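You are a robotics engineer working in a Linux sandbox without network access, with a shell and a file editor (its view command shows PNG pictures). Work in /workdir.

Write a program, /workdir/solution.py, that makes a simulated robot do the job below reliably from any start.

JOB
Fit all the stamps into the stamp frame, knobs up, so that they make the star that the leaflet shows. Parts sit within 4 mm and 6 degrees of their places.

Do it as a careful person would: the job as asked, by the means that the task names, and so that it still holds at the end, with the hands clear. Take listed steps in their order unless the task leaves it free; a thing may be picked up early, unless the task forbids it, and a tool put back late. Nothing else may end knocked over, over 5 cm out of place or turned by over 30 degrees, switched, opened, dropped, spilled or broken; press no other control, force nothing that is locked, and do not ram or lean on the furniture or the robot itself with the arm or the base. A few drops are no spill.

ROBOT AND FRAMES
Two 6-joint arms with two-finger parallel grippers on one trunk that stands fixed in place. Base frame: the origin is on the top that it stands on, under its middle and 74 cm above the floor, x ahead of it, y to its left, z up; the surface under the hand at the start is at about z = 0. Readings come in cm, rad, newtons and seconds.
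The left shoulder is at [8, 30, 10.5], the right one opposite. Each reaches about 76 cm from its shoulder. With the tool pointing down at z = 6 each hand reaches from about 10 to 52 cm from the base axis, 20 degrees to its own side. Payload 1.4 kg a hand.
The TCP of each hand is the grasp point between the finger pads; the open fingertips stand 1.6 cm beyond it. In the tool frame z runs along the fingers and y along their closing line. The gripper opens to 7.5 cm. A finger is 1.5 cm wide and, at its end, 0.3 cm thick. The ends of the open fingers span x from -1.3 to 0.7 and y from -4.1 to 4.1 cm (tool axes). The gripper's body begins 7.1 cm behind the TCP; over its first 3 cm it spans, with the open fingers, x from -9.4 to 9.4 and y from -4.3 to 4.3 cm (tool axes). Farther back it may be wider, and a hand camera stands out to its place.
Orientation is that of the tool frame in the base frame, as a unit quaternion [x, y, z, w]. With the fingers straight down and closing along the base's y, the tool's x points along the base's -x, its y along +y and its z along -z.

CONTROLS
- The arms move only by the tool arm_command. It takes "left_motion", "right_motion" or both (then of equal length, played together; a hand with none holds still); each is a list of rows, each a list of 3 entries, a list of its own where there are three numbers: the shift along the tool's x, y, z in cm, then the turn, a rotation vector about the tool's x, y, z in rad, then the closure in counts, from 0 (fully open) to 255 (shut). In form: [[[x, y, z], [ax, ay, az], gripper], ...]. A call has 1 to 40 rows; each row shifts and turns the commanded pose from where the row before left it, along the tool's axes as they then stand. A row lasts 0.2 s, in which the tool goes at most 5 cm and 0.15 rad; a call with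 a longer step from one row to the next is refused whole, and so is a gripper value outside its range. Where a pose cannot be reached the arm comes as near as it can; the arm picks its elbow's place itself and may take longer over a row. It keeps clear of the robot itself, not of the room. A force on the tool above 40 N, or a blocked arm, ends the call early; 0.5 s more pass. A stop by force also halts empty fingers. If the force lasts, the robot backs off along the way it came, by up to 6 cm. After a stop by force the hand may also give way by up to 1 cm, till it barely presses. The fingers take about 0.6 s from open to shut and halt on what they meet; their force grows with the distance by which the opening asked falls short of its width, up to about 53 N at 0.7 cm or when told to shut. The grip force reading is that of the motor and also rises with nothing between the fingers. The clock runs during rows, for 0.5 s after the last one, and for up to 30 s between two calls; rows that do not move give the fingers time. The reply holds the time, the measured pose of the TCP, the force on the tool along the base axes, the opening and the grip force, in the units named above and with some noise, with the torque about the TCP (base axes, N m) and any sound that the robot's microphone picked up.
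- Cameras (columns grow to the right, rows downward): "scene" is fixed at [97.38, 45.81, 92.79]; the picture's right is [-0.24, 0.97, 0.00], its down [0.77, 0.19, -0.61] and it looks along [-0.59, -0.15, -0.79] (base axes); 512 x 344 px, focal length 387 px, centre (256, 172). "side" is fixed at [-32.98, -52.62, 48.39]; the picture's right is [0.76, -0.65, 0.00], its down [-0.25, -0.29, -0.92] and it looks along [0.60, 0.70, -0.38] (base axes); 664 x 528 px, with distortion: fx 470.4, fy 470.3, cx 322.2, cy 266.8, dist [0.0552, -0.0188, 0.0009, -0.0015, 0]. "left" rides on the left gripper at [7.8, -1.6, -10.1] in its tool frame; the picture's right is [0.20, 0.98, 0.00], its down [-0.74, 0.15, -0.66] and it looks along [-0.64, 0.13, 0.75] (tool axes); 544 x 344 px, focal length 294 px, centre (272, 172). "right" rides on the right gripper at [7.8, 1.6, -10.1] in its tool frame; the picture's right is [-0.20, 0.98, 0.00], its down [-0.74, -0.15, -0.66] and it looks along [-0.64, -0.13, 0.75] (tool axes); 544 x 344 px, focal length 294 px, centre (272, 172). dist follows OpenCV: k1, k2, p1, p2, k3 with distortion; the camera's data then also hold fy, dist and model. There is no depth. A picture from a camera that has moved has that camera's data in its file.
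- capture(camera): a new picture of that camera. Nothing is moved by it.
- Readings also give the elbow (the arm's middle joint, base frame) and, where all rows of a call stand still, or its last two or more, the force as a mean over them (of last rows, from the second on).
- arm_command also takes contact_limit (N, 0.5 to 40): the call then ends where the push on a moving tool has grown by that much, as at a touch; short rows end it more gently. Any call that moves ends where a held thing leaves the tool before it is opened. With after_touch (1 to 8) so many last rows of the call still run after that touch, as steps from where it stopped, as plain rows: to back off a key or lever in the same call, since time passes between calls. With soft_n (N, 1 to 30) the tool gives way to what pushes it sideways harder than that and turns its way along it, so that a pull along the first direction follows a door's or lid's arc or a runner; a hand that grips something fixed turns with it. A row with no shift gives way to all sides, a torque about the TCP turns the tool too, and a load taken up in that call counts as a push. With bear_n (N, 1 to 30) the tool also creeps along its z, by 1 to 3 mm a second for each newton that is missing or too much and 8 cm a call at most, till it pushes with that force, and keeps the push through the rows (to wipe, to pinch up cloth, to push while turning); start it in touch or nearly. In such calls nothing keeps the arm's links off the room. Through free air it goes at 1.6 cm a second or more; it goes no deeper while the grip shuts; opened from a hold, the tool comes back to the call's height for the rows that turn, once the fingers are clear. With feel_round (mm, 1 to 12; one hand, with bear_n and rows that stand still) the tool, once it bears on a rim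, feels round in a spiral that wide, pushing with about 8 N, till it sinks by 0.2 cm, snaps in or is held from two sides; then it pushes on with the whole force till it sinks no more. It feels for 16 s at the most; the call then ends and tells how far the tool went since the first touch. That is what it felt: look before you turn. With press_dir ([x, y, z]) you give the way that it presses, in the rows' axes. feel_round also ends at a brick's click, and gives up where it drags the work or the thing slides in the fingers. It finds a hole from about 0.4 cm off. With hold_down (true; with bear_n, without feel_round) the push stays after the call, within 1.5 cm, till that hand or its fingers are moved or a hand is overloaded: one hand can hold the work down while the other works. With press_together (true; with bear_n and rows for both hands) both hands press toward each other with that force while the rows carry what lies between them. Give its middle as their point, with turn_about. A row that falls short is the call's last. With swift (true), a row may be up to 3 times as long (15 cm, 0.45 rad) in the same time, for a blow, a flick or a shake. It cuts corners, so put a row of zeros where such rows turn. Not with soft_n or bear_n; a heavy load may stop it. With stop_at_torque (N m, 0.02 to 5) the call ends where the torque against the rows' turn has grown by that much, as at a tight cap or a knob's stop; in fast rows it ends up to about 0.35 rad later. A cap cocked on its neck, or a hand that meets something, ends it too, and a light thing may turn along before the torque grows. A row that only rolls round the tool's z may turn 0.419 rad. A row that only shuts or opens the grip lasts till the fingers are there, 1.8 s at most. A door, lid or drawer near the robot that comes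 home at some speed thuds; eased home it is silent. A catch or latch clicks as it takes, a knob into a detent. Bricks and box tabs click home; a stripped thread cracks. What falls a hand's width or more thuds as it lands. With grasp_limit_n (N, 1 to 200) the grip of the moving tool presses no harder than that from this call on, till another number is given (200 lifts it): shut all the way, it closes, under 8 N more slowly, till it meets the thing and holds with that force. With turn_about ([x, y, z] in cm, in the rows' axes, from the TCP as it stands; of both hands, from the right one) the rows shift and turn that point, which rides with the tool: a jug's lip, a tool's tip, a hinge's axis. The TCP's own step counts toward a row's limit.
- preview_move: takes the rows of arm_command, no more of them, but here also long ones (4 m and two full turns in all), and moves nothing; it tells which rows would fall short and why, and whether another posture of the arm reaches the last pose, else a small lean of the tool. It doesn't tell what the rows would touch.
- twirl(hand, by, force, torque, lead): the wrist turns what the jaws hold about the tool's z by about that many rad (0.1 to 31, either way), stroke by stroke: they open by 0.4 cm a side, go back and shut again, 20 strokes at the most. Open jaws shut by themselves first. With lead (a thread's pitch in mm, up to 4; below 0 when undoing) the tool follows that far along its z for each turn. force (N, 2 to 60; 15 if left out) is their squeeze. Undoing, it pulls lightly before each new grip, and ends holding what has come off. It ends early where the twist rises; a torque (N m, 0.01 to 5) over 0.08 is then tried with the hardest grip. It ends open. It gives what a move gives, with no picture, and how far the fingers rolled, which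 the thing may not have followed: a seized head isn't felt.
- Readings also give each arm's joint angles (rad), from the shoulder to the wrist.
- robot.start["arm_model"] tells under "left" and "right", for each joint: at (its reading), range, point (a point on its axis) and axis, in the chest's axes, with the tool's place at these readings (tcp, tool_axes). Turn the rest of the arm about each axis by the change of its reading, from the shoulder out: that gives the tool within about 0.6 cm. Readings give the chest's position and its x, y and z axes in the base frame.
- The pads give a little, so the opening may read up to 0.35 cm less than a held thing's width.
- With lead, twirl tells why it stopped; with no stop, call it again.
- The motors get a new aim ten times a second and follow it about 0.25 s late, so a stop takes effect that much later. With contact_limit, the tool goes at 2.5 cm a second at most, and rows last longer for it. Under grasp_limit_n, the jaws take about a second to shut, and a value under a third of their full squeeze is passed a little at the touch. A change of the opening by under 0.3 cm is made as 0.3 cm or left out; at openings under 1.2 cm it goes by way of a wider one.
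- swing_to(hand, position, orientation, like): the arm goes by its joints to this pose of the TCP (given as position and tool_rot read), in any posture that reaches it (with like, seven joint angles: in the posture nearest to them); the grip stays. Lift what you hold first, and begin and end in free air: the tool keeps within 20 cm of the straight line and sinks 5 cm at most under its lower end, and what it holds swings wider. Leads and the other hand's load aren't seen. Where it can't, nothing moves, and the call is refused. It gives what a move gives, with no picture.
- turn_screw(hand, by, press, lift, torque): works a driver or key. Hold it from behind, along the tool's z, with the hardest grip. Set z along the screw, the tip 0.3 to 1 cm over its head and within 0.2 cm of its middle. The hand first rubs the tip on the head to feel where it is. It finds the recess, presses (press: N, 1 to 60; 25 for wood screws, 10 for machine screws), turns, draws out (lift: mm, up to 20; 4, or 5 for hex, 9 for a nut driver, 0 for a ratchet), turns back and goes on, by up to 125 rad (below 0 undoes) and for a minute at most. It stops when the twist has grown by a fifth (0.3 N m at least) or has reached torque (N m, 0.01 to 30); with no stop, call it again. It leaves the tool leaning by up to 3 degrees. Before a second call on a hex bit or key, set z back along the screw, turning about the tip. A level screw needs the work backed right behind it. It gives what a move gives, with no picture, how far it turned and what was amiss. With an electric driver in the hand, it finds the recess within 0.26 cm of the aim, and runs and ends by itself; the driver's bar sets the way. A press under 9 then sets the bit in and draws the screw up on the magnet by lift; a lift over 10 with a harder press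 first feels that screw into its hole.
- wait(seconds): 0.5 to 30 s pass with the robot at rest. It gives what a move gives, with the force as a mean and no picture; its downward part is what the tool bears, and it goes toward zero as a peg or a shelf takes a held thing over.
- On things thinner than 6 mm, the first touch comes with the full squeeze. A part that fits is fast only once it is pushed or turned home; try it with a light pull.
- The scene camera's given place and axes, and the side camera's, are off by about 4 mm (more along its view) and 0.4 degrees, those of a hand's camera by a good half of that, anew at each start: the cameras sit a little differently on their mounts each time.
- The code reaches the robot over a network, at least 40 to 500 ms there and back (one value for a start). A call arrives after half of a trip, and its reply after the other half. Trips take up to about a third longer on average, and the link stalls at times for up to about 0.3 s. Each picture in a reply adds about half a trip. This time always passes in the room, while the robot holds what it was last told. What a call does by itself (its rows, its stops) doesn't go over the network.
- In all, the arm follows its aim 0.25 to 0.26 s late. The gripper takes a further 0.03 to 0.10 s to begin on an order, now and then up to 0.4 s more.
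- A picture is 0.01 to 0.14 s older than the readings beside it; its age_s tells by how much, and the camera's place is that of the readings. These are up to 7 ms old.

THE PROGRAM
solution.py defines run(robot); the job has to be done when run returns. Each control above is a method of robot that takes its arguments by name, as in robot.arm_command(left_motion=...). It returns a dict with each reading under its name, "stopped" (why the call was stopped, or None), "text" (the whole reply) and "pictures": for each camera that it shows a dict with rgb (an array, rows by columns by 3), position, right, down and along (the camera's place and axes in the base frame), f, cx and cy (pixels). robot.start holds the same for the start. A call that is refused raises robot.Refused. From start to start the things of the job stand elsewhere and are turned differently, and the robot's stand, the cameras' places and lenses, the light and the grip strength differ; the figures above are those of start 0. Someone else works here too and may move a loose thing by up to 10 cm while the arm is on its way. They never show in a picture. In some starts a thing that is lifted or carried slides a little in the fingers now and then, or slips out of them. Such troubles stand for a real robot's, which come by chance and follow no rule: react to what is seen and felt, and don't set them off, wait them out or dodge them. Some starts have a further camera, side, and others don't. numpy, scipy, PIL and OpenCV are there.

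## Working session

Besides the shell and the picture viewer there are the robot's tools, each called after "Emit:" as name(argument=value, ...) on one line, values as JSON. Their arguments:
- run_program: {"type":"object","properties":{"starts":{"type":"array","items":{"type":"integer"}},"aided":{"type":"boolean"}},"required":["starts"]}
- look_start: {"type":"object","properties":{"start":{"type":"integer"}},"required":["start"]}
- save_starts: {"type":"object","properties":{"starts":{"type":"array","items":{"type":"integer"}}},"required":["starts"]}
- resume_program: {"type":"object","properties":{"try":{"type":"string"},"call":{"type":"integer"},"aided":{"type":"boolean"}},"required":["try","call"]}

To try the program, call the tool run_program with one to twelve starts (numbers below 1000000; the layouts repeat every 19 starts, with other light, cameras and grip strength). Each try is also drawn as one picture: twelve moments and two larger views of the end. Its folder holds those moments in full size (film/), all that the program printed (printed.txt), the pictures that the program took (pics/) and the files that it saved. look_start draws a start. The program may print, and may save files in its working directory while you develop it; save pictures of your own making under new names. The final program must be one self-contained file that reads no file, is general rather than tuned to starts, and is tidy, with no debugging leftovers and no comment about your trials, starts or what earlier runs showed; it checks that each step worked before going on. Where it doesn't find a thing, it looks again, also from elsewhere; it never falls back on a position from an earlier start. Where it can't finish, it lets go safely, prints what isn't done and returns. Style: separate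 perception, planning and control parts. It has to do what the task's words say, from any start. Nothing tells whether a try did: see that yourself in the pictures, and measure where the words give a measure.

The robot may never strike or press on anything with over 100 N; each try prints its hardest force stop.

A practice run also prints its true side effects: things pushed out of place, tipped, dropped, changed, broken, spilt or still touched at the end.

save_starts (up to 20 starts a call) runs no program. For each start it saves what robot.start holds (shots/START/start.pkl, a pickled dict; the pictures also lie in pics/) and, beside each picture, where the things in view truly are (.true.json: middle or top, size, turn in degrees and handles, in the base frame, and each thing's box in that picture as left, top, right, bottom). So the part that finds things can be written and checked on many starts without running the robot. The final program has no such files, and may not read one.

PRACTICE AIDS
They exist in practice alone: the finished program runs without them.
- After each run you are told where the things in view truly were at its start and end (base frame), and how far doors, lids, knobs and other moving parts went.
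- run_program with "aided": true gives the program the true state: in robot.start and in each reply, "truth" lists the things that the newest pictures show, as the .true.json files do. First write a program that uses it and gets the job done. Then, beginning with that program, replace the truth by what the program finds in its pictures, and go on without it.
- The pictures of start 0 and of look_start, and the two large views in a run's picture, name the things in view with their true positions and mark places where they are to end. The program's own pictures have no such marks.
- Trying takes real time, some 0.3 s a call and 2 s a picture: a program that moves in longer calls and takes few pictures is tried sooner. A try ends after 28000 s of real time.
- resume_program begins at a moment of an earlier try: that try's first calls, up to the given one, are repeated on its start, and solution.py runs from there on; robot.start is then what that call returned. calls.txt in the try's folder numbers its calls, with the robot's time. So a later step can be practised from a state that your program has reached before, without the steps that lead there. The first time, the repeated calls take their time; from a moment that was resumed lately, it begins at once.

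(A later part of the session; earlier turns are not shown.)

```bash
cd /workdir; cat src/f_paths.py src/g_moves.py
```

```text
# ======================================================================================
# Planning: free paths
# ======================================================================================

TRAVEL_HEIGHT = 11.2              # of the TCP: a held stamp passes over all knobs
LOW_MARGIN, TALL_MARGIN, ARM_MARGIN = 0.35, 1.5, 3.0
JOINT_MARGIN, LEAST_BEND = 0.04, 0.15
STANCE_SCALE = np.array([35, 1, 1, 12, 20, 20])      # cm of hand travel for each unit of a stance
RAILING = box((71, 90), (-200, 200), (-10, 60))
WORKPLACE = 57.0                  # it reaches so far to either side of the leaflet's middle
# What stands on the next workplace to the right, with y counted from the leaflet's middle.
NEIGHBOURS = np.array([box((18, 40), (-200, -59), (0, 12)), box((24, 35), (-200, -62), (0, 22)),
                       move_solids(pose([51, -76, 0]), LEAFLET.solids[0])])


def hand_balls(arm, opening):
    """Balls (x, y, z, radius) in the tool frame that cover the hand and its camera."""
    balls = list(itertools.product((-7.5, -4.4, -1.2), (-3.3, 0, 3.3), [-9.0], [2.0]))
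    balls += [(WRIST[0, 0], 0, -12.5, 3.4), (*arm.mount[:3, 3], 1.9)]
    balls += [(*arm.mount[:3, 3] * [share, share, 1.15], 1.5) for share in (0.35, 0.7)]
    for z in (1.1, 0.3, -0.6, -1.6, -2.8, -4.2, -5.8):
        back, front, thickness = (np.interp(-z, -FINGER[:, 0], size) for size in FINGER.T[1:])
        radius = max(0.45, 0.6 * thickness)
        balls += [(*arm.fingers.pose[:3, 3] + [x, sign * (opening + thickness) / 2, z], radius)
                  for x in np.linspace(back + radius, front - radius, 3) for sign in (1, -1)]
    return np.array(balls)


def stance_of(arm, tool):
    """The wrist's azimuth and radius, the TCP's height, and the tool's roll, pitch and lean."""
    wrist = apply(tool, WRIST)[0] - arm.base
    azimuth = np.arctan2(wrist[1], wrist[0])
    turns = Rotation.from_matrix(about(Z, -azimuth) @ tool[:3, :3] @ DOWN).as_euler("ZYX")
    return np.r_[azimuth, norm(wrist[:2]), tool[2, 3], turns]


def tool_at(arm, stance):
    azimuth, radius, height, roll, pitch, lean = np.moveaxis(stance, -1, 0)
    rotation = about(Z, azimuth + roll) @ about(Y, pitch) @ about(X, lean) @ DOWN
    position = arm.base + stack(radius * np.cos(azimuth), radius * np.sin(azimuth), 0)
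    position = position - rotation @ WRIST[0]
    position[..., 2] = height
    return pose(position, rotation)


def detours(start, goal, count=200):
    """Lists of stances from start to goal: the direct one, then ever longer ones with two corners."""
    random = np.random.default_rng(0)
    shares = np.sort(random.choice([0, 0.5, 1], (count, 2, 3)), 1)[..., [0, 1, 1, 2, 2, 2]]
    corners = start + shares * (goal - start)
    corners[..., 0] += random.choice([0, 0, 0, -0.4, 0.4], (count, 1))
    corners[..., 1] = np.minimum(corners[..., 1], random.uniform(15, 50, (count, 1)))
    corners[::2, :, 4] = np.minimum(corners[::2, :, 4], random.uniform(-0.2, 0.1, (count // 2, 1)))
    ways = [np.array([start, *pair, goal]) for pair in corners]
    return [[start, goal]] + sorted(ways, key=lambda way: norm(np.diff(way, axis=0) * STANCE_SCALE).sum())


def raised(tool, height):
    """The tool lifted by a height: straight up, or backing off as well if it lies very flat."""
    backing = np.maximum(0, norm(tool[..., :2, 2]) - 0.6)[..., None] * tool[..., :3, 2] * [1, 1, 0]
    return pose(np.asarray(height)[..., None] * (Z - 1.6 * backing)) @ tool


def hovering(tool):
    return raised(tool, np.maximum(0, TRAVEL_HEIGHT - tool[..., 2, 3]))


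def viewing(tool, farther=0.0):
    """A hovering pose, more upright and drawn back, that shows the spot where the tool would be."""
    out = tool[:3, 2] * [1, 1, 0]
    if out @ tool[:3, 0] > 0:
        return hovering(tool)
    upright = about(unit(np.cross(Z, out)), 0.4 * np.arcsin(min(1, norm(out))))
    position = tool[:3, 3] - 15 * out + farther * unit(tool[:3, 0] * [1, 1, 0])
    return pose(np.r_[position[:2], TRAVEL_HEIGHT], upright @ tool[:3, :3])


def straight(start, goal, count=8):
    return start @ from_twist(np.linspace(0, 1, count)[:, None] * to_twist(inverse(start) @ goal))


def joint_room(arm, q):
    """How far the joints are from their limits and the elbow from being stretched."""
    room = np.minimum(q - arm.limits[0], arm.limits[1] - q).min(-1)
    return np.minimum(room, q[..., 2] - ELBOW_BEND - LEAST_BEND)


class Space:
    """What one arm has to keep clear of."""

    def __init__(self, world, arm, opening, others, ignoring=()):
        self.arm, self.hand = arm, hand_balls(arm, opening)
        self.low = [body for body in (world.frame, *world.stamps)
                    if body and not body.missed and body.parent is not arm and body not in ignoring]
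        self.load = np.vstack([np.zeros((0, 3))] + [apply(stamp.pose, stamp.shape.edges[::4, 0])
                                                    for stamp in world.stamps if stamp.parent is arm])
        if world.leaflet:
            middle = world.leaflet.placed()[1, 3]
            leaflet = world.leaflet.solids()
        else:
            middle = 34.0
            leaflet = np.vstack([move_solids(pose([48, y, 0]), LEAFLET.solids) for y in (-40, 0, 40)])
        self.own_base = prism(circle(4.2) + arm.base[:2], 0, 14)[None]
        fixtures = [solid for solid in world.fixtures if distance_to(solid[None], arm.base + Z) > 0]
        neighbours = move_solids(pose(middle * Y), NEIGHBOURS, -2.5 * world.daring)
        self.tall = np.vstack([leaflet, neighbours, [RAILING], fixtures, *others])
        self.margin, self.frame = TALL_MARGIN - world.daring, world.frame

    def clearance(self, tools):
        """For each pose of the tool, the room left beyond the margins; negative if there is none."""
        q = self.arm.readings_for(tools)
        _, points, axes = self.arm.links(q)
        hand, radii = apply(tools, self.hand[:, :3]), self.hand[:, 3]
        links = np.linspace(points[:, 1:4], points[:, 2:5], 5, axis=1).reshape(len(q), -1, 3)
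        motor = points[:, 4:5] + 7 * axes[:, 4:5]
        tall = np.hstack([distance_to(self.tall, hand) - radii,
                          distance_to(self.tall, apply(tools, self.load)),
                          distance_to(self.tall, links) - 4.2, distance_to(self.tall, motor) - 3.4])
        upper_arm = np.linspace(points[:, 1], points[:, 2], 7, axis=1)
        own = np.minimum(distance_to(self.own_base, hand),
                         norm(hand[:, :, None] - upper_arm[:, None]).min(-1) - 4.2)
        gaps = np.minimum(hand[..., 2], own - 0.6)
        for body in self.low:
            near = norm(hand - body.placed()[:3, 3]) < body.shape.radius + 7
            if near.any():
                bulk = move_solids(body.placed(), body.shape.bulk)
                gaps[near] = np.minimum(gaps[near], distance_to(bulk, hand[near]))
        return np.minimum.reduce([tall.min(1) - self.margin, (gaps - radii).min(1) - LOW_MARGIN,
                                  50 * (joint_room(self.arm, q) - JOINT_MARGIN)])

    def headroom(self, tools):
        """For each pose of the tool, how far a carried stamp stays over all knobs."""
        load = apply(tools, self.load)
        over_frame = bool(self.frame) and norm(load - self.frame.placed()[:3, 3]) < FRAME.radius + 2
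        return (load[..., 2] - FRAME_FLOOR * over_frame).min(1, initial=99) - KNOB_TOP - PAD - LOW_MARGIN

    def lets_down(self, tool, spare=0.0):
        """Whether the tool can come down from travel height to this pose."""
        return self.clearance(straight(hovering(tool), tool, 6)).min() > spare

    def route(self, goal):
        """Legs of poses from where the tool is to a goal at travel height; None if there is none.

        A hand that begins too close to something may leave, if it gets no closer on the way."""
        start = hovering(self.arm.placed())
        for stances in detours(stance_of(self.arm, start), stance_of(self.arm, goal)):
            legs = [tool_at(self.arm, np.linspace(a, b, 2 + int(norm((b - a) * STANCE_SCALE) / 1.5)))
                    for a, b in zip(stances, stances[1:])]
            tools = np.concatenate([start[None], *legs])
            room = np.minimum(self.clearance(tools), self.headroom(tools))
            free = np.maximum.accumulate(room > 0)
            if free[-1] and room[free].min() > 0 and room.min() > min(room[0], 0) - 0.3:
                return [straight(self.arm.placed(), start), *legs]
        return None


def parking_poses(world, arm):
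    """Poses, best first, in which an arm is raised and turned out of the other's way."""
    stances = [(np.sign(arm.base[1]) * np.radians(azimuth), 22, 28, 0, -0.8, 0) for azimuth in (70, 40, 10)]
    tools = tool_at(arm, np.array(stances))
    return tools[Space(world, arm, 0, []).clearance(tools) > 0]


# ======================================================================================
# Planning: where to look
# ======================================================================================

class Search:
    """Chooses views that show most of the table that hasn't been searched yet."""
    RINGS = (18, 13, 0.0), (28, 14, 0.05), (37, 15, 0.1), (42, 14, 0.35)     # radius, height, tilt

    def __init__(self, world):
        self.world, self.random = world, np.random.default_rng(world.pictures)
        self.spots = stack(np.arange(2, 70, 3.5)[:, None], np.arange(-90, 91, 3.5), 1.5).reshape(-1, 3)
        self.unseen = np.ones(len(self.spots))

    def shown(self, camera, solids):
        """Which spots a hand's camera at this pose shows well, past the fingers and these solids."""
        x, y, z = apply(inverse(camera), self.spots).T
        shown = (z > 5) & (np.abs(x) < 0.8 * z) & (np.abs(y) < 0.48 * z) & (norm(stack(x, y, z)) < 42)
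        shown &= (np.abs(x) > 0.3 * z) | (y < 0.02 * z)
        shown[shown] = in_sight(camera[:3, 3], self.spots[shown], solids)
        return shown

    def screens(self, arm):
        world = self.world
        return np.vstack([world.fixtures, *([world.leaflet.solids()] if world.leaflet else []),
                          *(other.solids() for other in world.arms.values() if other is not arm)])

    def note(self, arm):
        self.unseen[self.shown(arm.camera.placed(), self.screens(arm))] *= 0.2

    def hopes(self):
        hopes = np.ones(len(self.spots))
        if self.world.leaflet:
            hopes *= np.abs(self.spots[:, 1] - self.world.leaflet.placed()[1, 3]) < WORKPLACE
        for point, spread in self.world.doubts():
            hopes += 1500 / spread ** 2 * np.exp(-(norm(self.spots - point) / spread) ** 2 / 2)
        return hopes * self.unseen

    def views(self, active):
        """Arms and poses of their tools, the most rewarding first."""
        hopes, views = self.hopes(), []
        for arm in self.world.arms.values():
            stances = np.array([(azimuth, radius, height, 0, -tilt, 0) for radius, height, tilt in self.RINGS
                                for azimuth in np.arange(-1.6, 1.7, 0.2)])
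            stances[:, [0, 1, 3]] += self.random.uniform(-1, 1, (len(stances), 3)) * [0.1, 2, 0.4]
            effort = 5 + 8 * (arm is not active) + norm(
                (stances - stance_of(arm, arm.placed())) * [3, 0.08, 0, 1.5, 1.5, 0])
            tools, screens = tool_at(arm, stances), self.screens(arm)
            views += [(hopes[self.shown(tool @ arm.mount, screens)].sum() / cost, arm, tool)
                      for tool, cost in zip(tools, effort)]
        return [view[1:] for view in sorted(views, key=lambda view: -view[0])]


# ======================================================================================
# Planning: which stamp goes where, and in which grip
# ======================================================================================

PICK_OPENING, RELEASE_OPENING = 3.5, 2.6
GRIP_TILTS = np.radians([-20, -10, 0, 10, 20, 28, 35, 42, 48, 52, 55, 58, 60, 62])
RESTING_TILTS = np.radians([-20, 52])     # within these the tool can stand a stamp upright
SEATED_SHIFT, SEATED_TURN, SEATED_SLOPE = 0.33, np.radians(4.5), np.radians(3)
ENTRY_ROOM, LEAST_ROOM, SNUG_ROOM = 0.35, 0.12, -0.02
MOST_FUMBLES = 3
PLACING_TILTS = np.radians([21, 36])      # the steepest grips for the frame: preferred, at need


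@dataclass(eq=False)
class Move:
    """One stamp's way, to a place in the frame or to a free spot on the table."""
    arm: ArmModel
    stamp: Body
    grip: np.ndarray              # the tool's pose in the stamp's frame
    place: Place = None
    turn: np.ndarray = None       # which of its like-looking turns the stamp gets at the place
    spot: np.ndarray = None
    cost: float = 0.0


def plate_corners(shape, placed):
    return apply(placed, at_height(shape.outline, 0))


def misfit(shape, placed, wanted):
    """How far, seen from above, the plate's corners are from where they are wanted, at most."""
    return norm((plate_corners(shape, placed) - plate_corners(shape, wanted))[..., :2]).max(-1)


def lies_in(stamp, frame, place):
    """Whether a stamp lies flat on the frame's floor, near enough to a pose to be slid there."""
    return stamp.parent is frame and misfit(stamp.shape, stamp.pose, place) < 1.2 \
        and plate_corners(stamp.shape, stamp.pose)[:, 2].max() < FRAME_FLOOR + 0.35


def polygon_gap(a, b):
    """The gap between convex polygons (..., n, 2), negative where they overlap."""
    def beyond(a, b):
        normals = unit((np.roll(a, -1, -2) - a)[..., ::-1] * [1, -1])
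        heights = ((b[..., None, :, :] - a[..., None, :]) * normals[..., None, :]).sum(-1)
        return heights.min(-1).max(-1)

    return np.maximum(beyond(a, b), beyond(b, a))


def roomiest(place, neighbours, wanted):
    """The pose in the frame near a place's target that has up to so much room, and its room."""
    shape, best = STAMPS[place.colour], place.target
    steps = np.linspace(-1, 1, 17)
    grid = stack(steps[:, None, None], steps[:, None], 0.03 * steps[::4]).reshape(-1, 3)
    for scale in (1, 0.15):
        poses = best @ level_pose(*(scale * grid).T)
        corners = plate_corners(shape, poses)[..., :2]
        room = FRAME_INNER / 2 - np.abs(corners).max((1, 2))
        for other in neighbours:
            if norm(other.pose[:2, 3] - best[:2, 3]) < other.shape.radius + shape.radius + 1:
                room = np.minimum(room, polygon_gap(corners, plate_corners(other.shape, other.pose)[:, :2]))
        k = np.argmax(np.minimum(room, wanted) - 0.1 * misfit(shape, poses, place.target))
        best = poses[k]
    return best, room[k]


def knob_grips(arm):
    """Poses of the tool in a stamp's frame that pinch its knob, and what each one's tilt costs.

    The flattest take it high up with the fingertips and are rolled, to keep the camera off the table."""
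    heading, tilt = (grid.ravel() for grid in np.meshgrid(np.radians(np.arange(0, 360, 7.5)), GRIP_TILTS))
    flat, roll = ramp(tilt, *np.radians([53, 58])), 5 * np.maximum(0, tilt - np.radians(57.8))
    pinch = stack(-0.15, 0, 0.5 + 0.45 * np.sin(tilt) + 0.2 * flat)
    grips = (tool_pose(stack(0, 0, KNOB_MIDDLE + 0.3 * flat), heading, tilt)
             @ level_pose(0, 0, np.sign(arm.mount[1, 3]) * roll) @ pose(-pinch) @ inverse(arm.fingers.pose))
    return grips, 6 * (tilt - 0.1) ** 2 + 5 * roll


def resting(shape, grip):
    """A held stamp's pose just over a spot, as upright as the tool can hold it down there."""
    tilt = np.arctan2(-grip[2, 0], -grip[2, 2])
    leaning = pose(rotation=about(grip[:3, 1], tilt - np.clip(tilt, *RESTING_TILTS)))
    return pose((0.25 - plate_corners(shape, leaning)[:, 2].min()) * Z) @ leaning


def strain(arm, tools):
    """How awkward it is for the arm to come down to each pose; infinite if it can't."""
    q = arm.readings_for(np.stack([tools, hovering(tools)]))
    room = joint_room(arm, q).min(0) - JOINT_MARGIN - 0.03
    cost = 0.04 / (np.maximum(room, 0) + 0.03) + 0.15 * q[0, ..., 5] ** 2 + (q[0, ..., 4] - QUARTER) ** 2
    return np.where(room > 0, cost, np.inf)


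def cheapest_first(costs, most):
    order = np.argsort(costs, axis=None)[:most]
    return [np.unravel_index(k, costs.shape) for k in order if np.isfinite(costs.flat[k])]


class Planner:
    """Chooses the next move from what the world shows."""

    def __init__(self, world):
        self.world = world
        self.layouts = {way: star_places(way) for way in (True, False)}
        self.failed = []                          # moves that didn't work
        self.fumbles = collections.Counter()      # how often in a row an arm did not get a stamp
        self.resettings = collections.Counter()   # how often each seated stamp was set anew

    def failures(self, stamp=None, place=None):
        return sum(move.stamp is stamp or place is not None and move.place is place for move in self.failed)

    @property
    def places(self):
        return self.layouts[bool(self.world.red_on_right >= 0)]

    def in_frame(self):
        return [stamp for stamp in self.world.stamps
                if stamp.parent is self.world.frame and not stamp.missed]

    def seated(self):
        """The stamps that lie flat in their places, by place."""
        seats = {}
        for stamp, place in itertools.product(self.in_frame(), self.places):
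            if stamp.shape.name == place.colour:
                offset = inverse(place.nominal) @ stamp.pose
                turn = np.angle(np.exp(1j * stamp.shape.turns * yaw_of(offset))) / stamp.shape.turns
                if norm(offset[:3, 3]) < SEATED_SHIFT and abs(turn) < SEATED_TURN \
                        and slope_of(offset) < SEATED_SLOPE:
                    seats[place] = stamp
        return seats

    def open_places(self):
        """The empty places of the leaflet's first unfinished step."""
        seats = self.seated()
        empty = [place for place in self.places if place not in seats]
        return [place for place in empty if place.colour == empty[0].colour]

    def space(self, arm, opening, ignoring=()):
        """The space of an arm once the other is parked."""
        others = []
        for other in self.world.arms.values():
            if other is not arm:
                tools = [] if other.parked else parking_poses(self.world, other)
                others.append(other.solids(other.readings_for(tools[0]) if len(tools) else None, ARM_MARGIN))
        return Space(self.world, arm, opening, others, ignoring)

    def entry(self, place, stamp, wanted=ENTRY_ROOM):
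        return roomiest(place, [other for other in self.in_frame() if other is not stamp], wanted)

    def grips(self, arm, stamp, placed):
        """The grips in which the arm could have the stamp, and their costs."""
        if stamp.parent is arm and placed is None:
            return inverse(stamp.pose)[None], np.zeros(1)
        grips, costs = knob_grips(arm)
        for failed in self.failed:
            if failed.stamp is stamp and failed.arm is arm:
                costs = costs + 2 * np.exp(-norm(to_twist(inverse(failed.grip) @ grips)[:, 3:]) / 0.3)
        return grips, costs + strain(arm, (stamp.placed() if placed is None else placed) @ grips)

    def arms_for(self, stamp):
        if isinstance(stamp.parent, ArmModel):
            return [stamp.parent]
        return [arm for arm in self.world.arms.values() if self.fumbles[arm, stamp] < MOST_FUMBLES]

    def to_frame(self, stamp, places, tilt, spot=None):
        """The best move that takes a stamp straight to one of the places, from a spot if given."""
        moves, held = [], spot is None and isinstance(stamp.parent, ArmModel)
        if held and stamp.pivoted:
            return None
        source = stamp.placed() if spot is None else spot
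        ends = list(itertools.product(places, stamp.shape.like_turns))
        goals = np.array([self.world.frame.placed() @ place.target @ turn for place, turn in ends])
        extras = np.array([0.7 * self.failures(place=place)
                           - 3 * lies_in(stamp, self.world.frame, place.nominal @ turn) for place, turn in ends])
        for arm in self.arms_for(stamp) if spot is None else self.world.arms.values():
            grips, costs = self.grips(arm, stamp, spot)
            usable = np.isfinite(costs) & (grips[:, 2, 2] < -np.cos(tilt + 0.15 * held))
            if not usable.any():
                continue
            grips = grips[usable]
            costs = costs[usable] + strain(arm, goals[:, None] @ grips) + extras[:, None]
            picking = self.space(arm, PICK_OPENING, [stamp])
            placing = self.space(arm, RELEASE_OPENING, [stamp])
            for end, k in cheapest_first(costs, 150):
                if (held or picking.lets_down(source @ grips[k], 0.1)) \
                        and placing.lets_down(goals[end] @ grips[k], -0.2 if held else 0.1):
                    moves.append(Move(arm, stamp, grips[k], *ends[end], cost=costs[end, k]))
                    break
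        return min(moves, key=lambda move: move.cost, default=None)

    def best_grip(self, arm, stamp, ignoring=()):
        grips, costs = self.grips(arm, stamp, None)
        space = self.space(arm, PICK_OPENING, [stamp, *ignoring])
        for k in cheapest_first(costs, 300):
            if stamp.parent is arm or space.lets_down(stamp.placed() @ grips[k]):
                return Move(arm, stamp, grips[k], cost=costs[k])
        return None

    def free_spots(self, stamp):
        """Spots on the table with room for the stamp, and how unhandy each is for the frame's arm."""
        world = self.world
        spots = stack(np.arange(12, 50, 2.0)[:, None],
                      world.leaflet.placed()[1, 3] + np.arange(-42, 43, 2.0), 0).reshape(-1, 3)
        room = distance_to(world.solids(but=stamp), spots + Z) - stamp.shape.radius
        reach = {arm: norm(spots - arm.base) for arm in world.arms.values()}
        free = (room > 1.2) & (np.min(list(reach.values()), 0) > 13 + stamp.shape.radius)
        if stamp.parent is None:
            free &= norm(spots - stamp.pose[:3, 3]) > 8
        placer = min(reach, key=lambda arm: norm(world.frame.placed()[:3, 3] - arm.base))
        costs = ((reach[placer] - 30) / 12) ** 2 + 1.5 / np.clip(room, 1, 4)
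        for failed in self.failed:
            if failed.spot is not None:
                costs = costs + 2 * np.exp(-norm(spots - failed.spot[:3, 3]) / 5)
        return spots[free], (costs + norm(spots - stamp.placed()[:3, 3]) / 60)[free]

    def to_table(self, stamp, places=(), tilt=None):
        """The best move to a free spot; given places, to one from which the stamp gets there."""
        moves = [move for arm in self.arms_for(stamp) if (move := self.best_grip(arm, stamp))]
        spots, unhandy = self.free_spots(stamp)
        goals = pose(spots[:, None], about(Z, np.radians(np.arange(0, 360, 20))))
        for move in sorted(moves, key=lambda move: move.cost):
            grip = squared(move.grip)
            tools = goals @ resting(stamp.shape, grip) @ grip
            costs = unhandy[:, None] + strain(move.arm, tools)
            space, trials = self.space(move.arm, PICK_OPENING, [stamp]), 0
            for k in cheapest_first(costs, 400):
                if trials < 25 and space.lets_down(tools[k], 0.1):
                    trials += 1
                    if not places or self.to_frame(stamp, places, tilt, goals[k]):
                        move.spot, move.cost = goals[k], move.cost + costs[k]
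                        return move
        return None

    def deliver(self, stamps, places):
        """The best move that brings one of the stamps to one of the places, or nearer to it."""
        stamps = sorted(stamps, key=self.failures)
        for tilt in PLACING_TILTS:
            moves = [move for stamp in stamps if (move := self.to_frame(stamp, places, tilt))]
            if moves:
                return min(moves, key=lambda move: move.cost + self.failures(move.stamp))
            for stamp in stamps:
                if move := self.to_table(stamp, places, tilt):
                    return move
        return None

    def make_way(self, stamps):
        """A move that takes away a loose stamp which is in the way of picking one of these."""
        loose = [stamp for stamp in self.world.stamps if stamp.parent is None]
        for stamp, arm in itertools.product(stamps, self.world.arms.values()):
            if wish := self.best_grip(arm, stamp, loose):
                for other in loose:
                    alone = self.space(arm, PICK_OPENING, [s for s in loose if s is not other] + [stamp])
                    if other is not stamp and not alone.lets_down(stamp.placed() @ wish.grip) \
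                            and (move := self.to_table(other)):
                        return move
        return None

    def crowding(self, places):
        """A seated stamp that has to be set better before these places have room, with its place."""
        for place in places:
            if self.entry(place, None)[1] < LEAST_ROOM:
                offsets = {seat: min(misfit(stamp.shape, stamp.pose, seat.target @ turn)
                                     for turn in stamp.shape.like_turns) - 0.05 * self.resettings[stamp]
                           for seat, stamp in self.seated().items()
                           if self.entry(place, stamp)[1] > self.entry(place, None)[1] + 0.005}
                if offsets and max(offsets.values()) > 0.06:
                    return max(offsets, key=offsets.get)
        return None

    def strays(self):
        """The stamps that lie in the frame out of place, or anywhere askew, the highest first."""
        seated = self.seated().values()
        strays = [stamp for stamp in self.world.stamps if not stamp.missed and stamp not in seated
                  and (stamp.parent is self.world.frame or slope_of(stamp.pose) > 0.15 or stamp.pose[2, 3] > 0.8)]
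        return sorted(strays, key=lambda stamp: self.failures(stamp) - stamp.placed()[2, 3])

    def next_move(self):
        """The next move of an empty hand; None if there is none to be made."""
        places, seats = self.open_places(), self.seated()
        for stray in self.strays():
            if move := self.move_for(stray):
                return move
        if seat := self.crowding(places):
            self.resettings[seats[seat]] += 1
            if move := self.to_frame(seats[seat], [seat], PLACING_TILTS[-1]):
                return move
        stamps = [stamp for stamp in self.world.stamps if stamp.parent is None and not stamp.missed
                  and stamp.shape.name == places[0].colour]
        return self.deliver(stamps, places) or self.make_way(stamps)

    def move_for(self, stamp):
        """Where a held or stray stamp goes: toward its place if its step has come, else aside."""
        places = [place for place in self.open_places()
                  if place.colour == stamp.shape.name and self.entry(place, stamp)[1] > 0]
        return (places and self.deliver([stamp], places)) or self.to_table(stamp)
```

```bash
cd /workdir; cat src/h_control.py src/z_dev.py
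```

```text
# ======================================================================================
# Control: driving the arms
# ======================================================================================

FRICTION = np.array([5, 13, 10.5, 7.5, 7.5, 6]) / 1000      # how far each joint trails its command
BRISK, GENTLE, ROW_TURN, MOST_ROWS = 4.0, 1.5, 0.135, 40    # cm and rad a row, rows a call
EMPTY_GRIP = 0.7                  # narrower than this, the fingers hold no knob


class Setback(Exception):
    """A step did not work, and the job has to be planned anew from where it stands."""


class Driver:
    """Sends the arms along paths, and keeps the world in step with the readings and pictures."""

    def __init__(self, robot, world):
        self.robot, self.world = robot, world
        self.told = {arm: arm.joints for arm in world.arms.values()}
        self.closure = dict.fromkeys(self.told, 0)
        self.trim = dict.fromkeys(self.told, 0.0)

    def look(self, arm):
        return self.world.observe(arm, self.robot.capture(camera=arm.side)["pictures"][arm.side])

    def start_afresh(self, arm):
        """After a stop, the next rows count from where the arm stands."""
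        self.told[arm], self.trim[arm] = arm.joints, 0.0

    def send(self, arm, twists, **options):
        rows = [[twist[:3].tolist(), twist[3:].tolist(), self.closure[arm]] for twist in twists]
        arm.parked = False
        try:
            reply = self.robot.arm_command(**{arm.side + "_motion": rows}, **options)
        except self.robot.Refused as refusal:
            self.start_afresh(arm)
            raise Setback(str(refusal)) from refusal
        for each in self.told:
            each.opening = reply[each.side + "_grip_width"]
            each.moved_to(read_pose(reply, each.side))
        if reply["stopped"] or "out of reach" in reply["text"] or "would meet" in reply["text"]:
            self.start_afresh(arm)
            raise Setback(reply["stopped"] or "the arm fell short")
        if self.world.held_by(arm) and arm.opening < EMPTY_GRIP:
            raise Setback("the stamp has slipped out")

    def set_opening(self, arm, opening):
        """Sets the opening that the fingers take from the next row on."""
        self.closure[arm] = round(255 * (1 - opening / FULL_OPENING))

    def grip(self, arm, opening):
        self.set_opening(arm, opening)
        self.send(arm, np.zeros((2, 6)))

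    def follow(self, arm, legs, pace=1.0):
        """Runs along legs of true poses, each joint's command leading by that joint's friction."""
        stops = [arm.joints]
        for leg in legs:
            q = np.vstack([stops[-1], arm.readings_for(leg[1:])])
            tools = chain(arm.base, q)[0]
            twists = to_twist(inverse(tools[:-1]) @ tools[1:])
            step = pace * np.where(leg[1:, 2, 3] < TRAVEL_HEIGHT - 2.5, GENTLE, BRISK)
            rows = np.r_[0, np.maximum(norm(twists[:, :3]) / step, norm(twists[:, 3:]) / ROW_TURN).cumsum()]
            if rows[-1] > 0.02 or leg is legs[-1]:
                shares = np.linspace(0, rows[-1], 2 + int(rows[-1]))[1:]
                stops += list(stack(*(np.interp(shares, rows, joint) for joint in q.T)))
            if rows[-1] > 2:
                stops.append(stops[-1])
        change = np.diff(stops, axis=0) / FRICTION
        commands = stops[1:] + FRICTION * change / (np.abs(change) + 0.12)
        self.play(arm, commands)
        self.set_trim(arm, self.trim[arm] + 0.3 * np.clip(arm.joints - stops[-1], -FRICTION, FRICTION))

    def set_trim(self, arm, trim):
        """Later commands make up for this much by which the joints came to rest off their aims."""
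        trim = np.clip(trim, -1.2 * FRICTION, 1.2 * FRICTION)
        self.told[arm], self.trim[arm] = self.told[arm] + trim - self.trim[arm], trim

    def play(self, arm, commands):
        """Sends joint commands as rows; a step that is too long for one row is split."""
        joints = [self.told[arm]]
        for command in commands:
            twist = to_twist(inverse(chain(arm.base, joints[-1])[0]) @ chain(arm.base, command)[0])
            parts = 1 + int(max(norm(twist[:3]) / 4.7, norm(twist[3:]) / 0.145))
            joints += list(np.linspace(joints[-1], command, parts + 1)[1:])
        tools = chain(arm.base, np.array(joints))[0]
        twists = to_twist(inverse(tools[:-1]) @ tools[1:])
        for first in range(0, len(twists), MOST_ROWS):
            self.told[arm] = joints[min(first + MOST_ROWS, len(twists))]
            self.send(arm, twists[first:first + MOST_ROWS])

    def shift(self, arm, tool, pace=1.0):
        self.follow(arm, [straight(arm.placed(), tool)], pace)

    def touch_down(self, arm):
        """Lowers the tool until it, or what it holds, rests on something."""
        tool = arm.placed()
        step = np.r_[-0.5 * tool[2, :3], 0, 0, 0]
        try:
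            self.send(arm, np.tile(step, (int(np.clip(2 * (tool[2, 3] - 2), 1, MOST_ROWS)), 1)),
                      contact_limit=10)
        except Setback:
            pass
        self.start_afresh(arm)

    def come_down(self, arm, tool):
        """Goes from a viewing pose to above the tool's pose, and down to it."""
        self.follow(arm, [straight(arm.placed(), hovering(tool)), straight(hovering(tool), tool)])

    def space(self, arm):
        others = [other.solids(growth=ARM_MARGIN) for other in self.told if other is not arm]
        return Space(self.world, arm, max(arm.opening, PICK_OPENING), others)

    def travel(self, arm, goal):
        """Goes to a goal at travel height; False, and nothing moves, if no way there is free."""
        space = self.space(arm)
        legs = space.clearance(goal[None])[0] > 0 and space.route(goal)
        if legs:
            self.set_trim(arm, self.trim[arm] / 2)
            self.trim[arm] = 0.0
            self.follow(arm, legs)
        return bool(legs)

    def park(self, arm):
        if not arm.parked:
            self.set_opening(arm, 0)
            any(self.travel(arm, tool) for tool in parking_poses(self.world, arm))
            arm.parked = True

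    def clear_for(self, arm):
        for other in self.told:
            if other is not arm:
                self.park(other)


# ======================================================================================
# Control: the job
# ======================================================================================

MOST_STEPS, MOST_SETBACKS, MOST_RETRIES, MOST_ENTRIES, MOST_VIEWS = 110, 40, 3, 3, 45
NEAR_KNOB = 3.2                   # the height over the grip from which the last look is taken
OVER_PLATES, INSIDE, OVER_FLOOR = PLATE + 0.3, 0.45, 0.2    # heights of a stamp over the floor


class Job:
    def __init__(self, robot):
        self.world = World(robot.start)
        self.planner, self.driver = Planner(self.world), Driver(robot, self.world)
        self.active = self.world.arms["left"]
        self.retries = 0          # with the stamp that is held, in its present grip
        self.unfound = []         # the shapes that the last search left lacking
        for arm in self.world.arms.values():
            self.world.observe(arm, robot.start["pictures"][arm.side])

    def use(self, arm):
        self.active = arm
        self.driver.clear_for(arm)

    def search(self):
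        """Looks over the table from ever new places until nothing is lacking."""
        search, holding = Search(self.world), self.world.held_by(self.active)
        for _ in range(MOST_VIEWS):
            lacking = self.world.lacking()
            if all(shape in self.unfound or holding and shape.is_stamp for shape in lacking):
                return
            for arm, tool in search.views(self.active):
                if (arm is self.active or not holding) \
                        and self.planner.space(arm, 0).clearance(tool[None])[0] > 0:
                    self.use(arm)
                    self.driver.set_opening(arm, 0)
                    if self.driver.travel(arm, tool):
                        self.driver.look(arm)
                        search.note(arm)
                        break
        self.unfound = self.world.lacking()

    def go_to_view(self, arm, tool):
        """Travels to where the camera shows the spot at which the tool is to work."""
        views = [viewing(tool, farther) for farther in (0, 3, 6)] + [hovering(tool)]
        if not any(self.driver.travel(arm, view) for view in views):
            raise Setback("no way is free")

    def see(self, arm, *bodies):
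        """Takes a picture in which these bodies have to show, from a little aside at need."""
        for aside in (0, 1, -2):
            if aside:
                self.driver.shift(arm, pose(0.4 * Z) @ arm.placed() @ level_pose(0, 0, 0.03 * aside))
            fits = self.driver.look(arm).fits
            unseen = [body for body in bodies if not any(body in (b, b.parent) for b in fits)]
            if not unseen:
                return
            if any(body.missed for body in unseen):
                break
        raise Setback(f"the {unseen[0].shape.name} one isn't where it was expected")

    def take_hold(self, move):
        """Finds the stamp once more, brings the fingers round its knob and shuts them."""
        arm, stamp, driver = move.arm, move.stamp, self.driver

        def aim(since, allowed):
            tool = stamp.placed() @ move.grip
            if stamp.missed or misfit(stamp.shape, stamp.placed(), since) > allowed \
                    or not self.planner.space(arm, PICK_OPENING, [stamp]).lets_down(tool, -0.3):
                raise Setback("the stamp lies differently than planned")
            return tool

        self.planner.fumbles[arm, stamp] += 1
        self.use(arm)
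        driver.set_opening(arm, PICK_OPENING)
        self.go_to_view(arm, stamp.placed() @ move.grip)
        before = stamp.placed()
        self.see(arm, stamp)
        aim(before, 2.5)
        driver.come_down(arm, stamp.placed() @ raised(move.grip, NEAR_KNOB))
        before = stamp.placed()
        driver.look(arm)
        tool = aim(before, 1.0)
        for _ in range(4):
            driver.shift(arm, tool)
            miss = norm(arm.placed()[:3, 3] - tool[:3, 3])
            if miss < (0.1 if stamp.parent else 0.2):
                break
        if miss > 0.45:
            raise Setback("the fingers did not get to the knob")
        driver.grip(arm, 0)
        if not EMPTY_GRIP < arm.opening < 2 * KNOB_RADIUS + 0.4:
            raise Setback("the fingers did not close on the knob")
        self.world.take_up(stamp, arm)
        self.retries = self.planner.fumbles[arm, stamp] = 0

    def pick(self, move):
        self.take_hold(move)
        self.driver.shift(move.arm, hovering(move.arm.placed()))
        self.driver.look(move.arm)

    def watch(self, move):
        """Takes a picture on the way down; for the frame, the stamp has to be held as it was taken."""
        self.see(move.arm, *((move.stamp, self.world.frame) if move.place else ()))
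        if move.place and move.stamp.pivoted:
            raise Setback("the stamp has tipped in the fingers")

    def steer(self, move, goal, tolerance, looks):
        """Brings the held stamp to goal() by readings and pictures; returns what it is off by."""
        arm, stamp = move.arm, move.stamp

        def error():
            corners = plate_corners(stamp.shape, stamp.placed()) - plate_corners(stamp.shape, wanted)
            return max(norm(corners[:, :2]).max(), np.abs(corners[:, 2]).max() / 3)

        wanted = goal()
        for _ in range(looks):
            for _ in range(4):
                self.driver.shift(arm, wanted @ inverse(stamp.pose))
                if error() < 0.8 * tolerance:
                    break
            self.watch(move)
            wanted = goal()
            if error() < tolerance:
                break
        return error()

    def over_place(self, move, height, room=ENTRY_ROOM):
        """The stamp's pose at a height over its place, shifted so that it has up to so much room."""
        entry = self.planner.entry(move.place, move.stamp, room)[0]
        return self.world.frame.placed() @ pose(height * Z) @ entry @ move.turn

    def enter(self, move):
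        """Lines the stamp up and takes it down past its neighbours' edges; False if it stays out."""
        arm, stamp = move.arm, move.stamp
        room = self.planner.entry(move.place, stamp)[1]
        if room < 0:
            raise Setback("the place has no room")
        if self.steer(move, lambda: self.over_place(move, OVER_PLATES),
                      np.clip(0.5 * room, 0.06, 0.2), 4) > max(room, 0.15):
            return False
        for height in (PLATE - 0.1, PLATE - 0.4, PLATE - 0.7) * bool(room < 0.3) + (INSIDE,):
            wanted = self.over_place(move, height)
            self.driver.shift(arm, wanted @ inverse(stamp.pose), 0.4)
            if stamp.placed()[2, 3] > wanted[2, 3] + 0.35:
                break
        self.see(arm, stamp)
        corners = plate_corners(stamp.shape, inverse(self.world.frame.placed()) @ stamp.placed())
        return corners[:, 2].max() < FRAME_FLOOR + INSIDE + 0.4

    def settle(self, move):
        """Slides the held stamp, just over the floor, snugly into its place and lets go of it."""
        self.steer(move, lambda: self.over_place(move, OVER_FLOOR, SNUG_ROOM), 0.07, 3)
        self.let_go(move.arm)
        self.see(move.arm, move.stamp)
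        if self.planner.seated().get(move.place) is not move.stamp:
            raise Setback("the stamp does not sit in its place")
        self.world.daring = 0.0

    def put_in_frame(self, move):
        arm, stamp = move.arm, move.stamp
        expected = self.over_place(move, 0)
        self.go_to_view(arm, expected @ inverse(stamp.pose))
        self.watch(move)
        if misfit(stamp.shape, self.over_place(move, 0), expected) > 1.5 or FRAME in self.world.lacking():
            raise Setback("the frame has moved")
        self.driver.come_down(arm, self.over_place(move, OVER_PLATES + 0.5) @ inverse(stamp.pose))
        for _ in range(MOST_ENTRIES):
            if self.enter(move):
                return self.settle(move)
            rise = self.over_place(move, OVER_PLATES + 0.5)[2, 3] - stamp.placed()[2, 3]
            self.driver.shift(arm, pose(rise * Z) @ arm.placed())
            self.see(arm, stamp)
        raise Setback("the stamp does not go in")

    def readjust(self, move):
        """Moves a stamp that is already between its neighbours, without lifting it out."""
        self.take_hold(move)
        self.driver.look(move.arm)
        self.settle(move)

    def put_on_table(self, move):
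        arm, stamp = move.arm, move.stamp

        def over_spot():
            return move.spot @ resting(stamp.shape, inverse(stamp.pose))

        self.go_to_view(arm, over_spot() @ inverse(stamp.pose))
        self.driver.look(arm)
        if not (norm(self.planner.free_spots(stamp)[0] - move.spot[:3, 3]) < 2.5).any():
            raise Setback("the spot is not free")
        self.driver.come_down(arm, raised(over_spot() @ inverse(stamp.pose), 1.0))
        self.steer(move, over_spot, 0.15, 2)
        self.let_go(arm)
        self.driver.look(arm)

    def let_go(self, arm):
        stamp = self.world.held_by(arm)
        self.world.put_down(stamp)
        self.driver.grip(arm, RELEASE_OPENING)
        self.go_to_view(arm, arm.placed())

    def recover(self):
        """Gets the active hand back up after a setback, and notes a stamp that it has lost."""
        arm = self.active
        stamp = self.world.held_by(arm)
        if stamp and arm.opening < EMPTY_GRIP:
            self.world.lose(stamp)
        if not self.world.held_by(arm) and arm.placed()[2, 3] < TRAVEL_HEIGHT - 2:
            self.driver.grip(arm, max(RELEASE_OPENING, arm.opening + 0.4 * (arm.opening < PICK_OPENING - 0.5)))
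        if arm.placed()[2, 3] < TRAVEL_HEIGHT - 1 or stamp:
            self.driver.shift(arm, hovering(arm.placed()))
            self.driver.look(arm)

    def inspect(self):
        """Looks at the whole frame once more; True if every stamp still sits in its place."""
        since = self.world.pictures
        arm, middle = self.active, self.world.frame.placed()[:3, 3]
        self.driver.set_opening(arm, 0)
        ahead = np.arctan2(*(middle - arm.base)[1::-1])
        for heading in ahead + np.array([0.7, -0.7, 0, 1.3, -1.3]):
            back = about(Z, heading) @ (-2 * X)
            if self.driver.travel(arm, tool_pose(middle + back + 14 * Z, heading, 0.15)):
                self.driver.look(arm)
            if all(stamp.last_seen > since for stamp in self.planner.in_frame()):
                break
        return not self.planner.open_places()

    def step(self):
        """Does the next thing that the job needs; True once it is done."""
        world, planner = self.world, self.planner
        if world.frame and not planner.open_places() and self.inspect():
            return True
        self.search()
        stamp = world.held_by(self.active)
        if stamp:
            self.retries += 1
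            move = self.retries <= MOST_RETRIES and planner.move_for(stamp)
        else:
            move = world.frame and world.leaflet and planner.open_places() and planner.next_move()
            if not move:
                self.unfound = []
                planner.fumbles.clear()
                world.daring = min(1.0, world.daring + 0.5)
                raise Setback("no stamp can be fetched")
            stamp = move.stamp
            if move.place and lies_in(stamp, world.frame, move.place.nominal @ move.turn):
                self.attempt(self.readjust, move)
                return False
            self.attempt(self.pick, move)
            move = (move.place and planner.to_frame(stamp, [move.place], PLACING_TILTS[-1])
                    or planner.move_for(stamp))
        if not (move := move or planner.to_table(stamp)):
            raise Setback("the stamp can't be put anywhere")
        self.attempt(self.put_in_frame if move.place else self.put_on_table, move)
        return False

    def attempt(self, action, move):
        try:
            action(move)
        except Setback:
            self.planner.failed.append(move)
            raise

    def work(self):
        setbacks, recovered = 0, True
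        for _ in range(MOST_STEPS):
            try:
                if not recovered:
                    self.recover()
                recovered = True
                if self.step():
                    return
            except (Setback, np.linalg.LinAlgError) as setback:
                print("Setback:", setback)
                setbacks, recovered = setbacks + 1, False
                if setbacks > MOST_SETBACKS:
                    return

    def put_aside(self):
        """Lays a held stamp on a free spot of the table."""
        stamp = self.world.held_by(self.active)
        if stamp and (move := self.planner.to_table(stamp)):
            self.put_on_table(move)

    def set_down(self):
        """Lowers a held stamp right where it is and lets go of it."""
        if self.world.held_by(self.active):
            self.driver.touch_down(self.active)
            self.let_go(self.active)

    def finish(self):
        """Lets go of what is held, takes the hands away and tells what is left undone."""
        parkings = [functools.partial(self.driver.park, arm) for arm in self.world.arms.values()]
        for action in (self.recover, self.put_aside, self.set_down, self.recover, *parkings):
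            try:
                action()
            except Setback as setback:
                print("Setback:", setback)
        seats = self.planner.seated()
        undone = [place.colour for place in self.planner.places if place not in seats]
        print("Not in place: " + ", ".join(undone) if undone else "All stamps sit in their places.")


def run(robot):
    job = Job(robot)
    try:
        job.work()
    finally:
        job.finish()
import pickle, time, os, traceback
np.set_printoptions(precision=2,suppress=True,linewidth=200)
class Recorder:
    def __init__(self, robot):
        self._r = robot; self.start = robot.start; self.Refused = robot.Refused
        self.n = 0; self.f = open('log.pkl', 'wb'); self.t=0
        pickle.dump(('start', {}, dict(robot.start), 0, None), self.f)
    def __getattr__(self, name):
        fn = getattr(self._r, name)
        def call(**kw):
            t = time.time(); r = fn(**kw); self.n += 1; self.t=r.get('t',self.t)
            pickle.dump((name, kw, dict(r), time.time() - t, None), self.f); self.f.flush()
            return r
        return call
REC=None
def say(*a):
    with open('trace.txt','a') as f: print(f'[{REC.n} {REC.t:.0f}s {time.time()-REC.t0:.0f}]',*a,file=f)
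def overlay(look,shot,sc=1.5):
    im=cv2.resize(shot['rgb'][...,::-1],None,fx=sc,fy=sc,interpolation=cv2.INTER_CUBIC); pic=look.picture
    cam=inverse(look.arm.camera.placed()); txt=[]
    for b in look.world.things():
        P=cam@b.placed(); e=facing_edges(b.shape,inverse(P)[:3,3]); pts=apply(P,e[:,0]); ok=(pts[:,2]>2)&pic.shows(pts)
        if not ok.any(): continue
        ok&=in_sight(np.zeros(3),pts,np.vstack([look.blockers(b),move_solids(P,b.shape.solids,-.09)]))
        if not ok.any(): continue
        f=look.fits.get(b); col=(0,255,0) if f else (0,0,255) if b.missed else (0,200,255)
        uv=pic.pixels(pts[ok])
        for p in uv: cv2.circle(im,tuple(np.round(((p+.5)*sc-.5)*16).astype(int)),12,col,-1,cv2.LINE_AA,4)
        if f: txt.append((uv.mean(0)*sc,f'{b.shape.name[0]}{f.matched*100:.0f}/{f.colour*100:.0f}'))
    im=np.ascontiguousarray(im[::-1,::-1])
    for p,t in txt:
        o=(int(im.shape[1]-p[0]),int(im.shape[0]-p[1])); cv2.putText(im,t,o,0,.4,(0,0,0),3,cv2.LINE_AA); cv2.putText(im,t,o,0,.4,(255,255,255),1,cv2.LINE_AA)
    return im
def where(b):
    P=b.placed(); return f'{b.shape.name}#{b.block.start}({P[0,3]:.1f},{P[1,3]:.1f},{P[2,3]:.2f},{np.degrees(yaw_of(P)):.0f}/{np.degrees(slope_of(P)):.1f})'
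def patch(cls,name,before=None,after=None):
    old=getattr(cls,name)
    def new(*a,**k):
        if before: before(*a,**k)
        r=old(*a,**k)
        if after: after(r,*a,**k)
        return r
    setattr(cls,name,new)
def seen(look,w,arm,shot):
    os.makedirs('ov',exist_ok=True); cv2.imwrite(f'ov/{REC.n:04d}.jpg',overlay(look,shot))
    h=w.held_by(arm)
    say('  look',arm.side[0],arm.placed()[:3,3],' '.join(f'{k.shape.name[:2]}{"*" if k.sightings==1 else ""}{"H" if k is h else ""}{f.matched*100:.0f}' for k,f in look.fits.items()),'|',' '.join('MISSED '+where(k) for k in w.things() if k.missed),where(h) if h else '',np.round(to_twist(h.pose@about_)[:3],2) if h else '')
about_=pose(KNOB_MIDDLE*Z)
def tell(tag):
    def f(job,m): say(tag,m.arm.side,where(m.stamp),'tilt',round(np.degrees(np.arccos(-m.grip[2,2]))),'cost',round(m.cost,2),'->',m.place.nominal[:2,3] if m.place else m.spot[:2,3])
    return f
def placed_(r,job,m):
    o=inverse(m.place.target@m.turn)@m.stamp.pose; say('PLACED',m.place.colour,'off',m.stamp.pose[:2,3]-m.place.target[:2,3],round(np.degrees(yaw_of(o)),1),'of',len(job.planner.seated()))
def run(robot):
    global REC
    REC=robot=Recorder(robot); REC.t0=time.time()
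    patch(World,'observe',after=seen); patch(Job,'pick',tell('PICK')); patch(Job,'put_in_frame',tell('PUT'),placed_); patch(Job,'readjust',tell('ADJUST'),placed_); patch(Job,'enter',after=lambda r,j,m: say('  enter' if r else 'ENTRY FAILED',round(j.planner.entry(m.place,m.stamp)[1],2))); patch(Job,'put_on_table',tell('RELAY'))
    patch(Job,'steer',after=lambda r,j,m,g,t,*a: say('  steer',round(r,3),'tol',round(t,3)))
    patch(Driver,'grip',after=lambda r,d,arm,o: say('  grip',o,arm.opening))
    patch(Setback,'__init__',lambda s,*a: say('SETBACK',*a))
    patch(Job,'search',after=lambda r,j: j.world.lacking() and say('LACKING',[s.name for s in j.world.lacking()]))
    job=Job(robot)
    try:
        job.work(); job.finish()
    except Exception:
        say(traceback.format_exc()); print(traceback.format_exc())
    for b in job.world.things(): say(where(b))
```

```bash
cd /workdir; cat rp.py wc.py; cat tr.sh tv.sh; grep -n "SETBACK\|FAILED\|ADJUST\|RELAY" runs/012_start34/trace.txt | head -60
```

```text
# replays a run's log through a fresh World, grips included
import sys,time; from viz import *; from logs import load
np.set_printoptions(precision=2,suppress=True,linewidth=200)
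def replay(run,end=None,on_look=None,before_look=None):
    L=load(f'runs/{run}/log.pkl'); S=L[0][2]; w=World(S); closure={s:0 for s in w.arms}
    def obs(i,side,r):
        if before_look: before_look(i,w,side,r)
        look=w.observe(w.arms[side],r['pictures'][side])
        if on_look: on_look(i,w,look,r)
    for side in w.arms: obs(0,side,S)
    for i,(n,kw,r,dt,note) in enumerate(L[1:end],1):
        if n=='arm_command':
            for side,arm in w.arms.items():
                rows=kw.get(side+'_motion')
                if rows and rows[0][2]<255 and w.held_by(arm): w.put_down(w.held_by(arm))
                arm.opening=r[side+'_grip_width']; arm.moved_to(read_pose(r,side))
                if rows and rows[-1][2]==255 and not w.held_by(arm) and .7<arm.opening<1.9 and w.stamps:
                    s=min(w.stamps,key=lambda s:norm(s.placed()[:3,3]+3*Z-arm.placed()[:3,3]))
                    if norm(s.placed()[:3,3]+3*Z-arm.placed()[:3,3])<2: w.take_up(s,arm)
                if w.held_by(arm) and arm.opening<.7: w.lose(w.held_by(arm))
        if n=='capture' and kw['camera'] in w.arms: obs(i,kw['camera'],r)
    return w
# cached world states of a run
import pickle,os; from rp import *
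SH={'frame':FRAME,'leaflet':LEAFLET,**STAMPS}
class P(pickle.Pickler):
    def persistent_id(s,o): return next((k for k,v in SH.items() if v is o),None) if isinstance(o,Shape) else None
class U(pickle.Unpickler):
    def persistent_load(s,k): return SH[k]
def world_at(run,*ends):
    os.makedirs('cache',exist_ok=True); f=lambda e:f'cache/{run}_{e}.pkl'
    todo=[e for e in ends if not os.path.exists(f(e))]
    if todo:
        def on(i,w,look,r):
            if i in todo:
                with open(f(i),'wb') as h: P(h).dump(w)
        replay(run,max(todo)+1,on)
    ws=[U(open(f(e),'rb')).load() for e in ends]
    return ws[0] if len(ws)==1 else ws
if __name__=='__main__': world_at(sys.argv[1],*map(int,sys.argv[2:]))
#!/bin/bash
# brief trace: tr.sh RUN [from] [to]
awk -v a=${2:-0} -v b=${3:-99999} '{n=substr($1,2)+0} /^\[/ && n>=a && n<=b' runs/$1/trace.txt | grep -v "  look\|  steer\|  grip\|  enter\|\] [a-z]*#" | sed 's/ cost [0-9.-]*//; s/ [0-9]*\] /] /' | cut -c1-150
#!/bin/bash
awk -v a=${2:-0} -v b=${3:-99999} '{n=substr($1,2)+0} /^\[/ && n>=a && n<=b' runs/$1/trace.txt | sed 's/ [0-9]*s [0-9]*\] */] /' | cut -c1-210
45:[83 118s 188] SETBACK stopped in row 5 (left hand): the held thing left the tool; the commanded pose is now the measured one
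102:[195 228s 358] ADJUST right blue#102(23.8,-27.5,1.60,179/0.0) tilt 10 cost -2.72 -> [-7.62 -7.62]
181:[359 394s 588] ENTRY FAILED 0.15
255:[493 529s 769] RELAY right teal#108(43.5,-58.4,6.67,28/0.7) tilt 28 cost 0.74 -> [ 32.  -46.3]
267:[514 553s 798] RELAY left red#168(25.3,24.3,7.18,130/0.3) tilt 10 cost 0.98 -> [14.   1.7]
346:[639 693s 986] RELAY right teal#114(45.8,-68.7,7.00,-45/0.7) tilt 35 cost 0.87 -> [ 30.   -50.27]
370:[680 738s 1045] ADJUST right teal#138(24.7,-23.5,1.60,-136/0.0) tilt 10 cost -2.73 -> [-6.77 -3.39]
446:[854 908s 1243] SETBACK the stamp does not sit in its place
467:[903 951s 1301] SETBACK the stamp does not sit in its place
480:[929 975s 1338] ENTRY FAILED 0.17
488:[950 991s 1369] ENTRY FAILED 0.17
496:[972 1007s 1402] ENTRY FAILED 0.18
499:[976 1010s 1407] SETBACK the stamp does not go in
```

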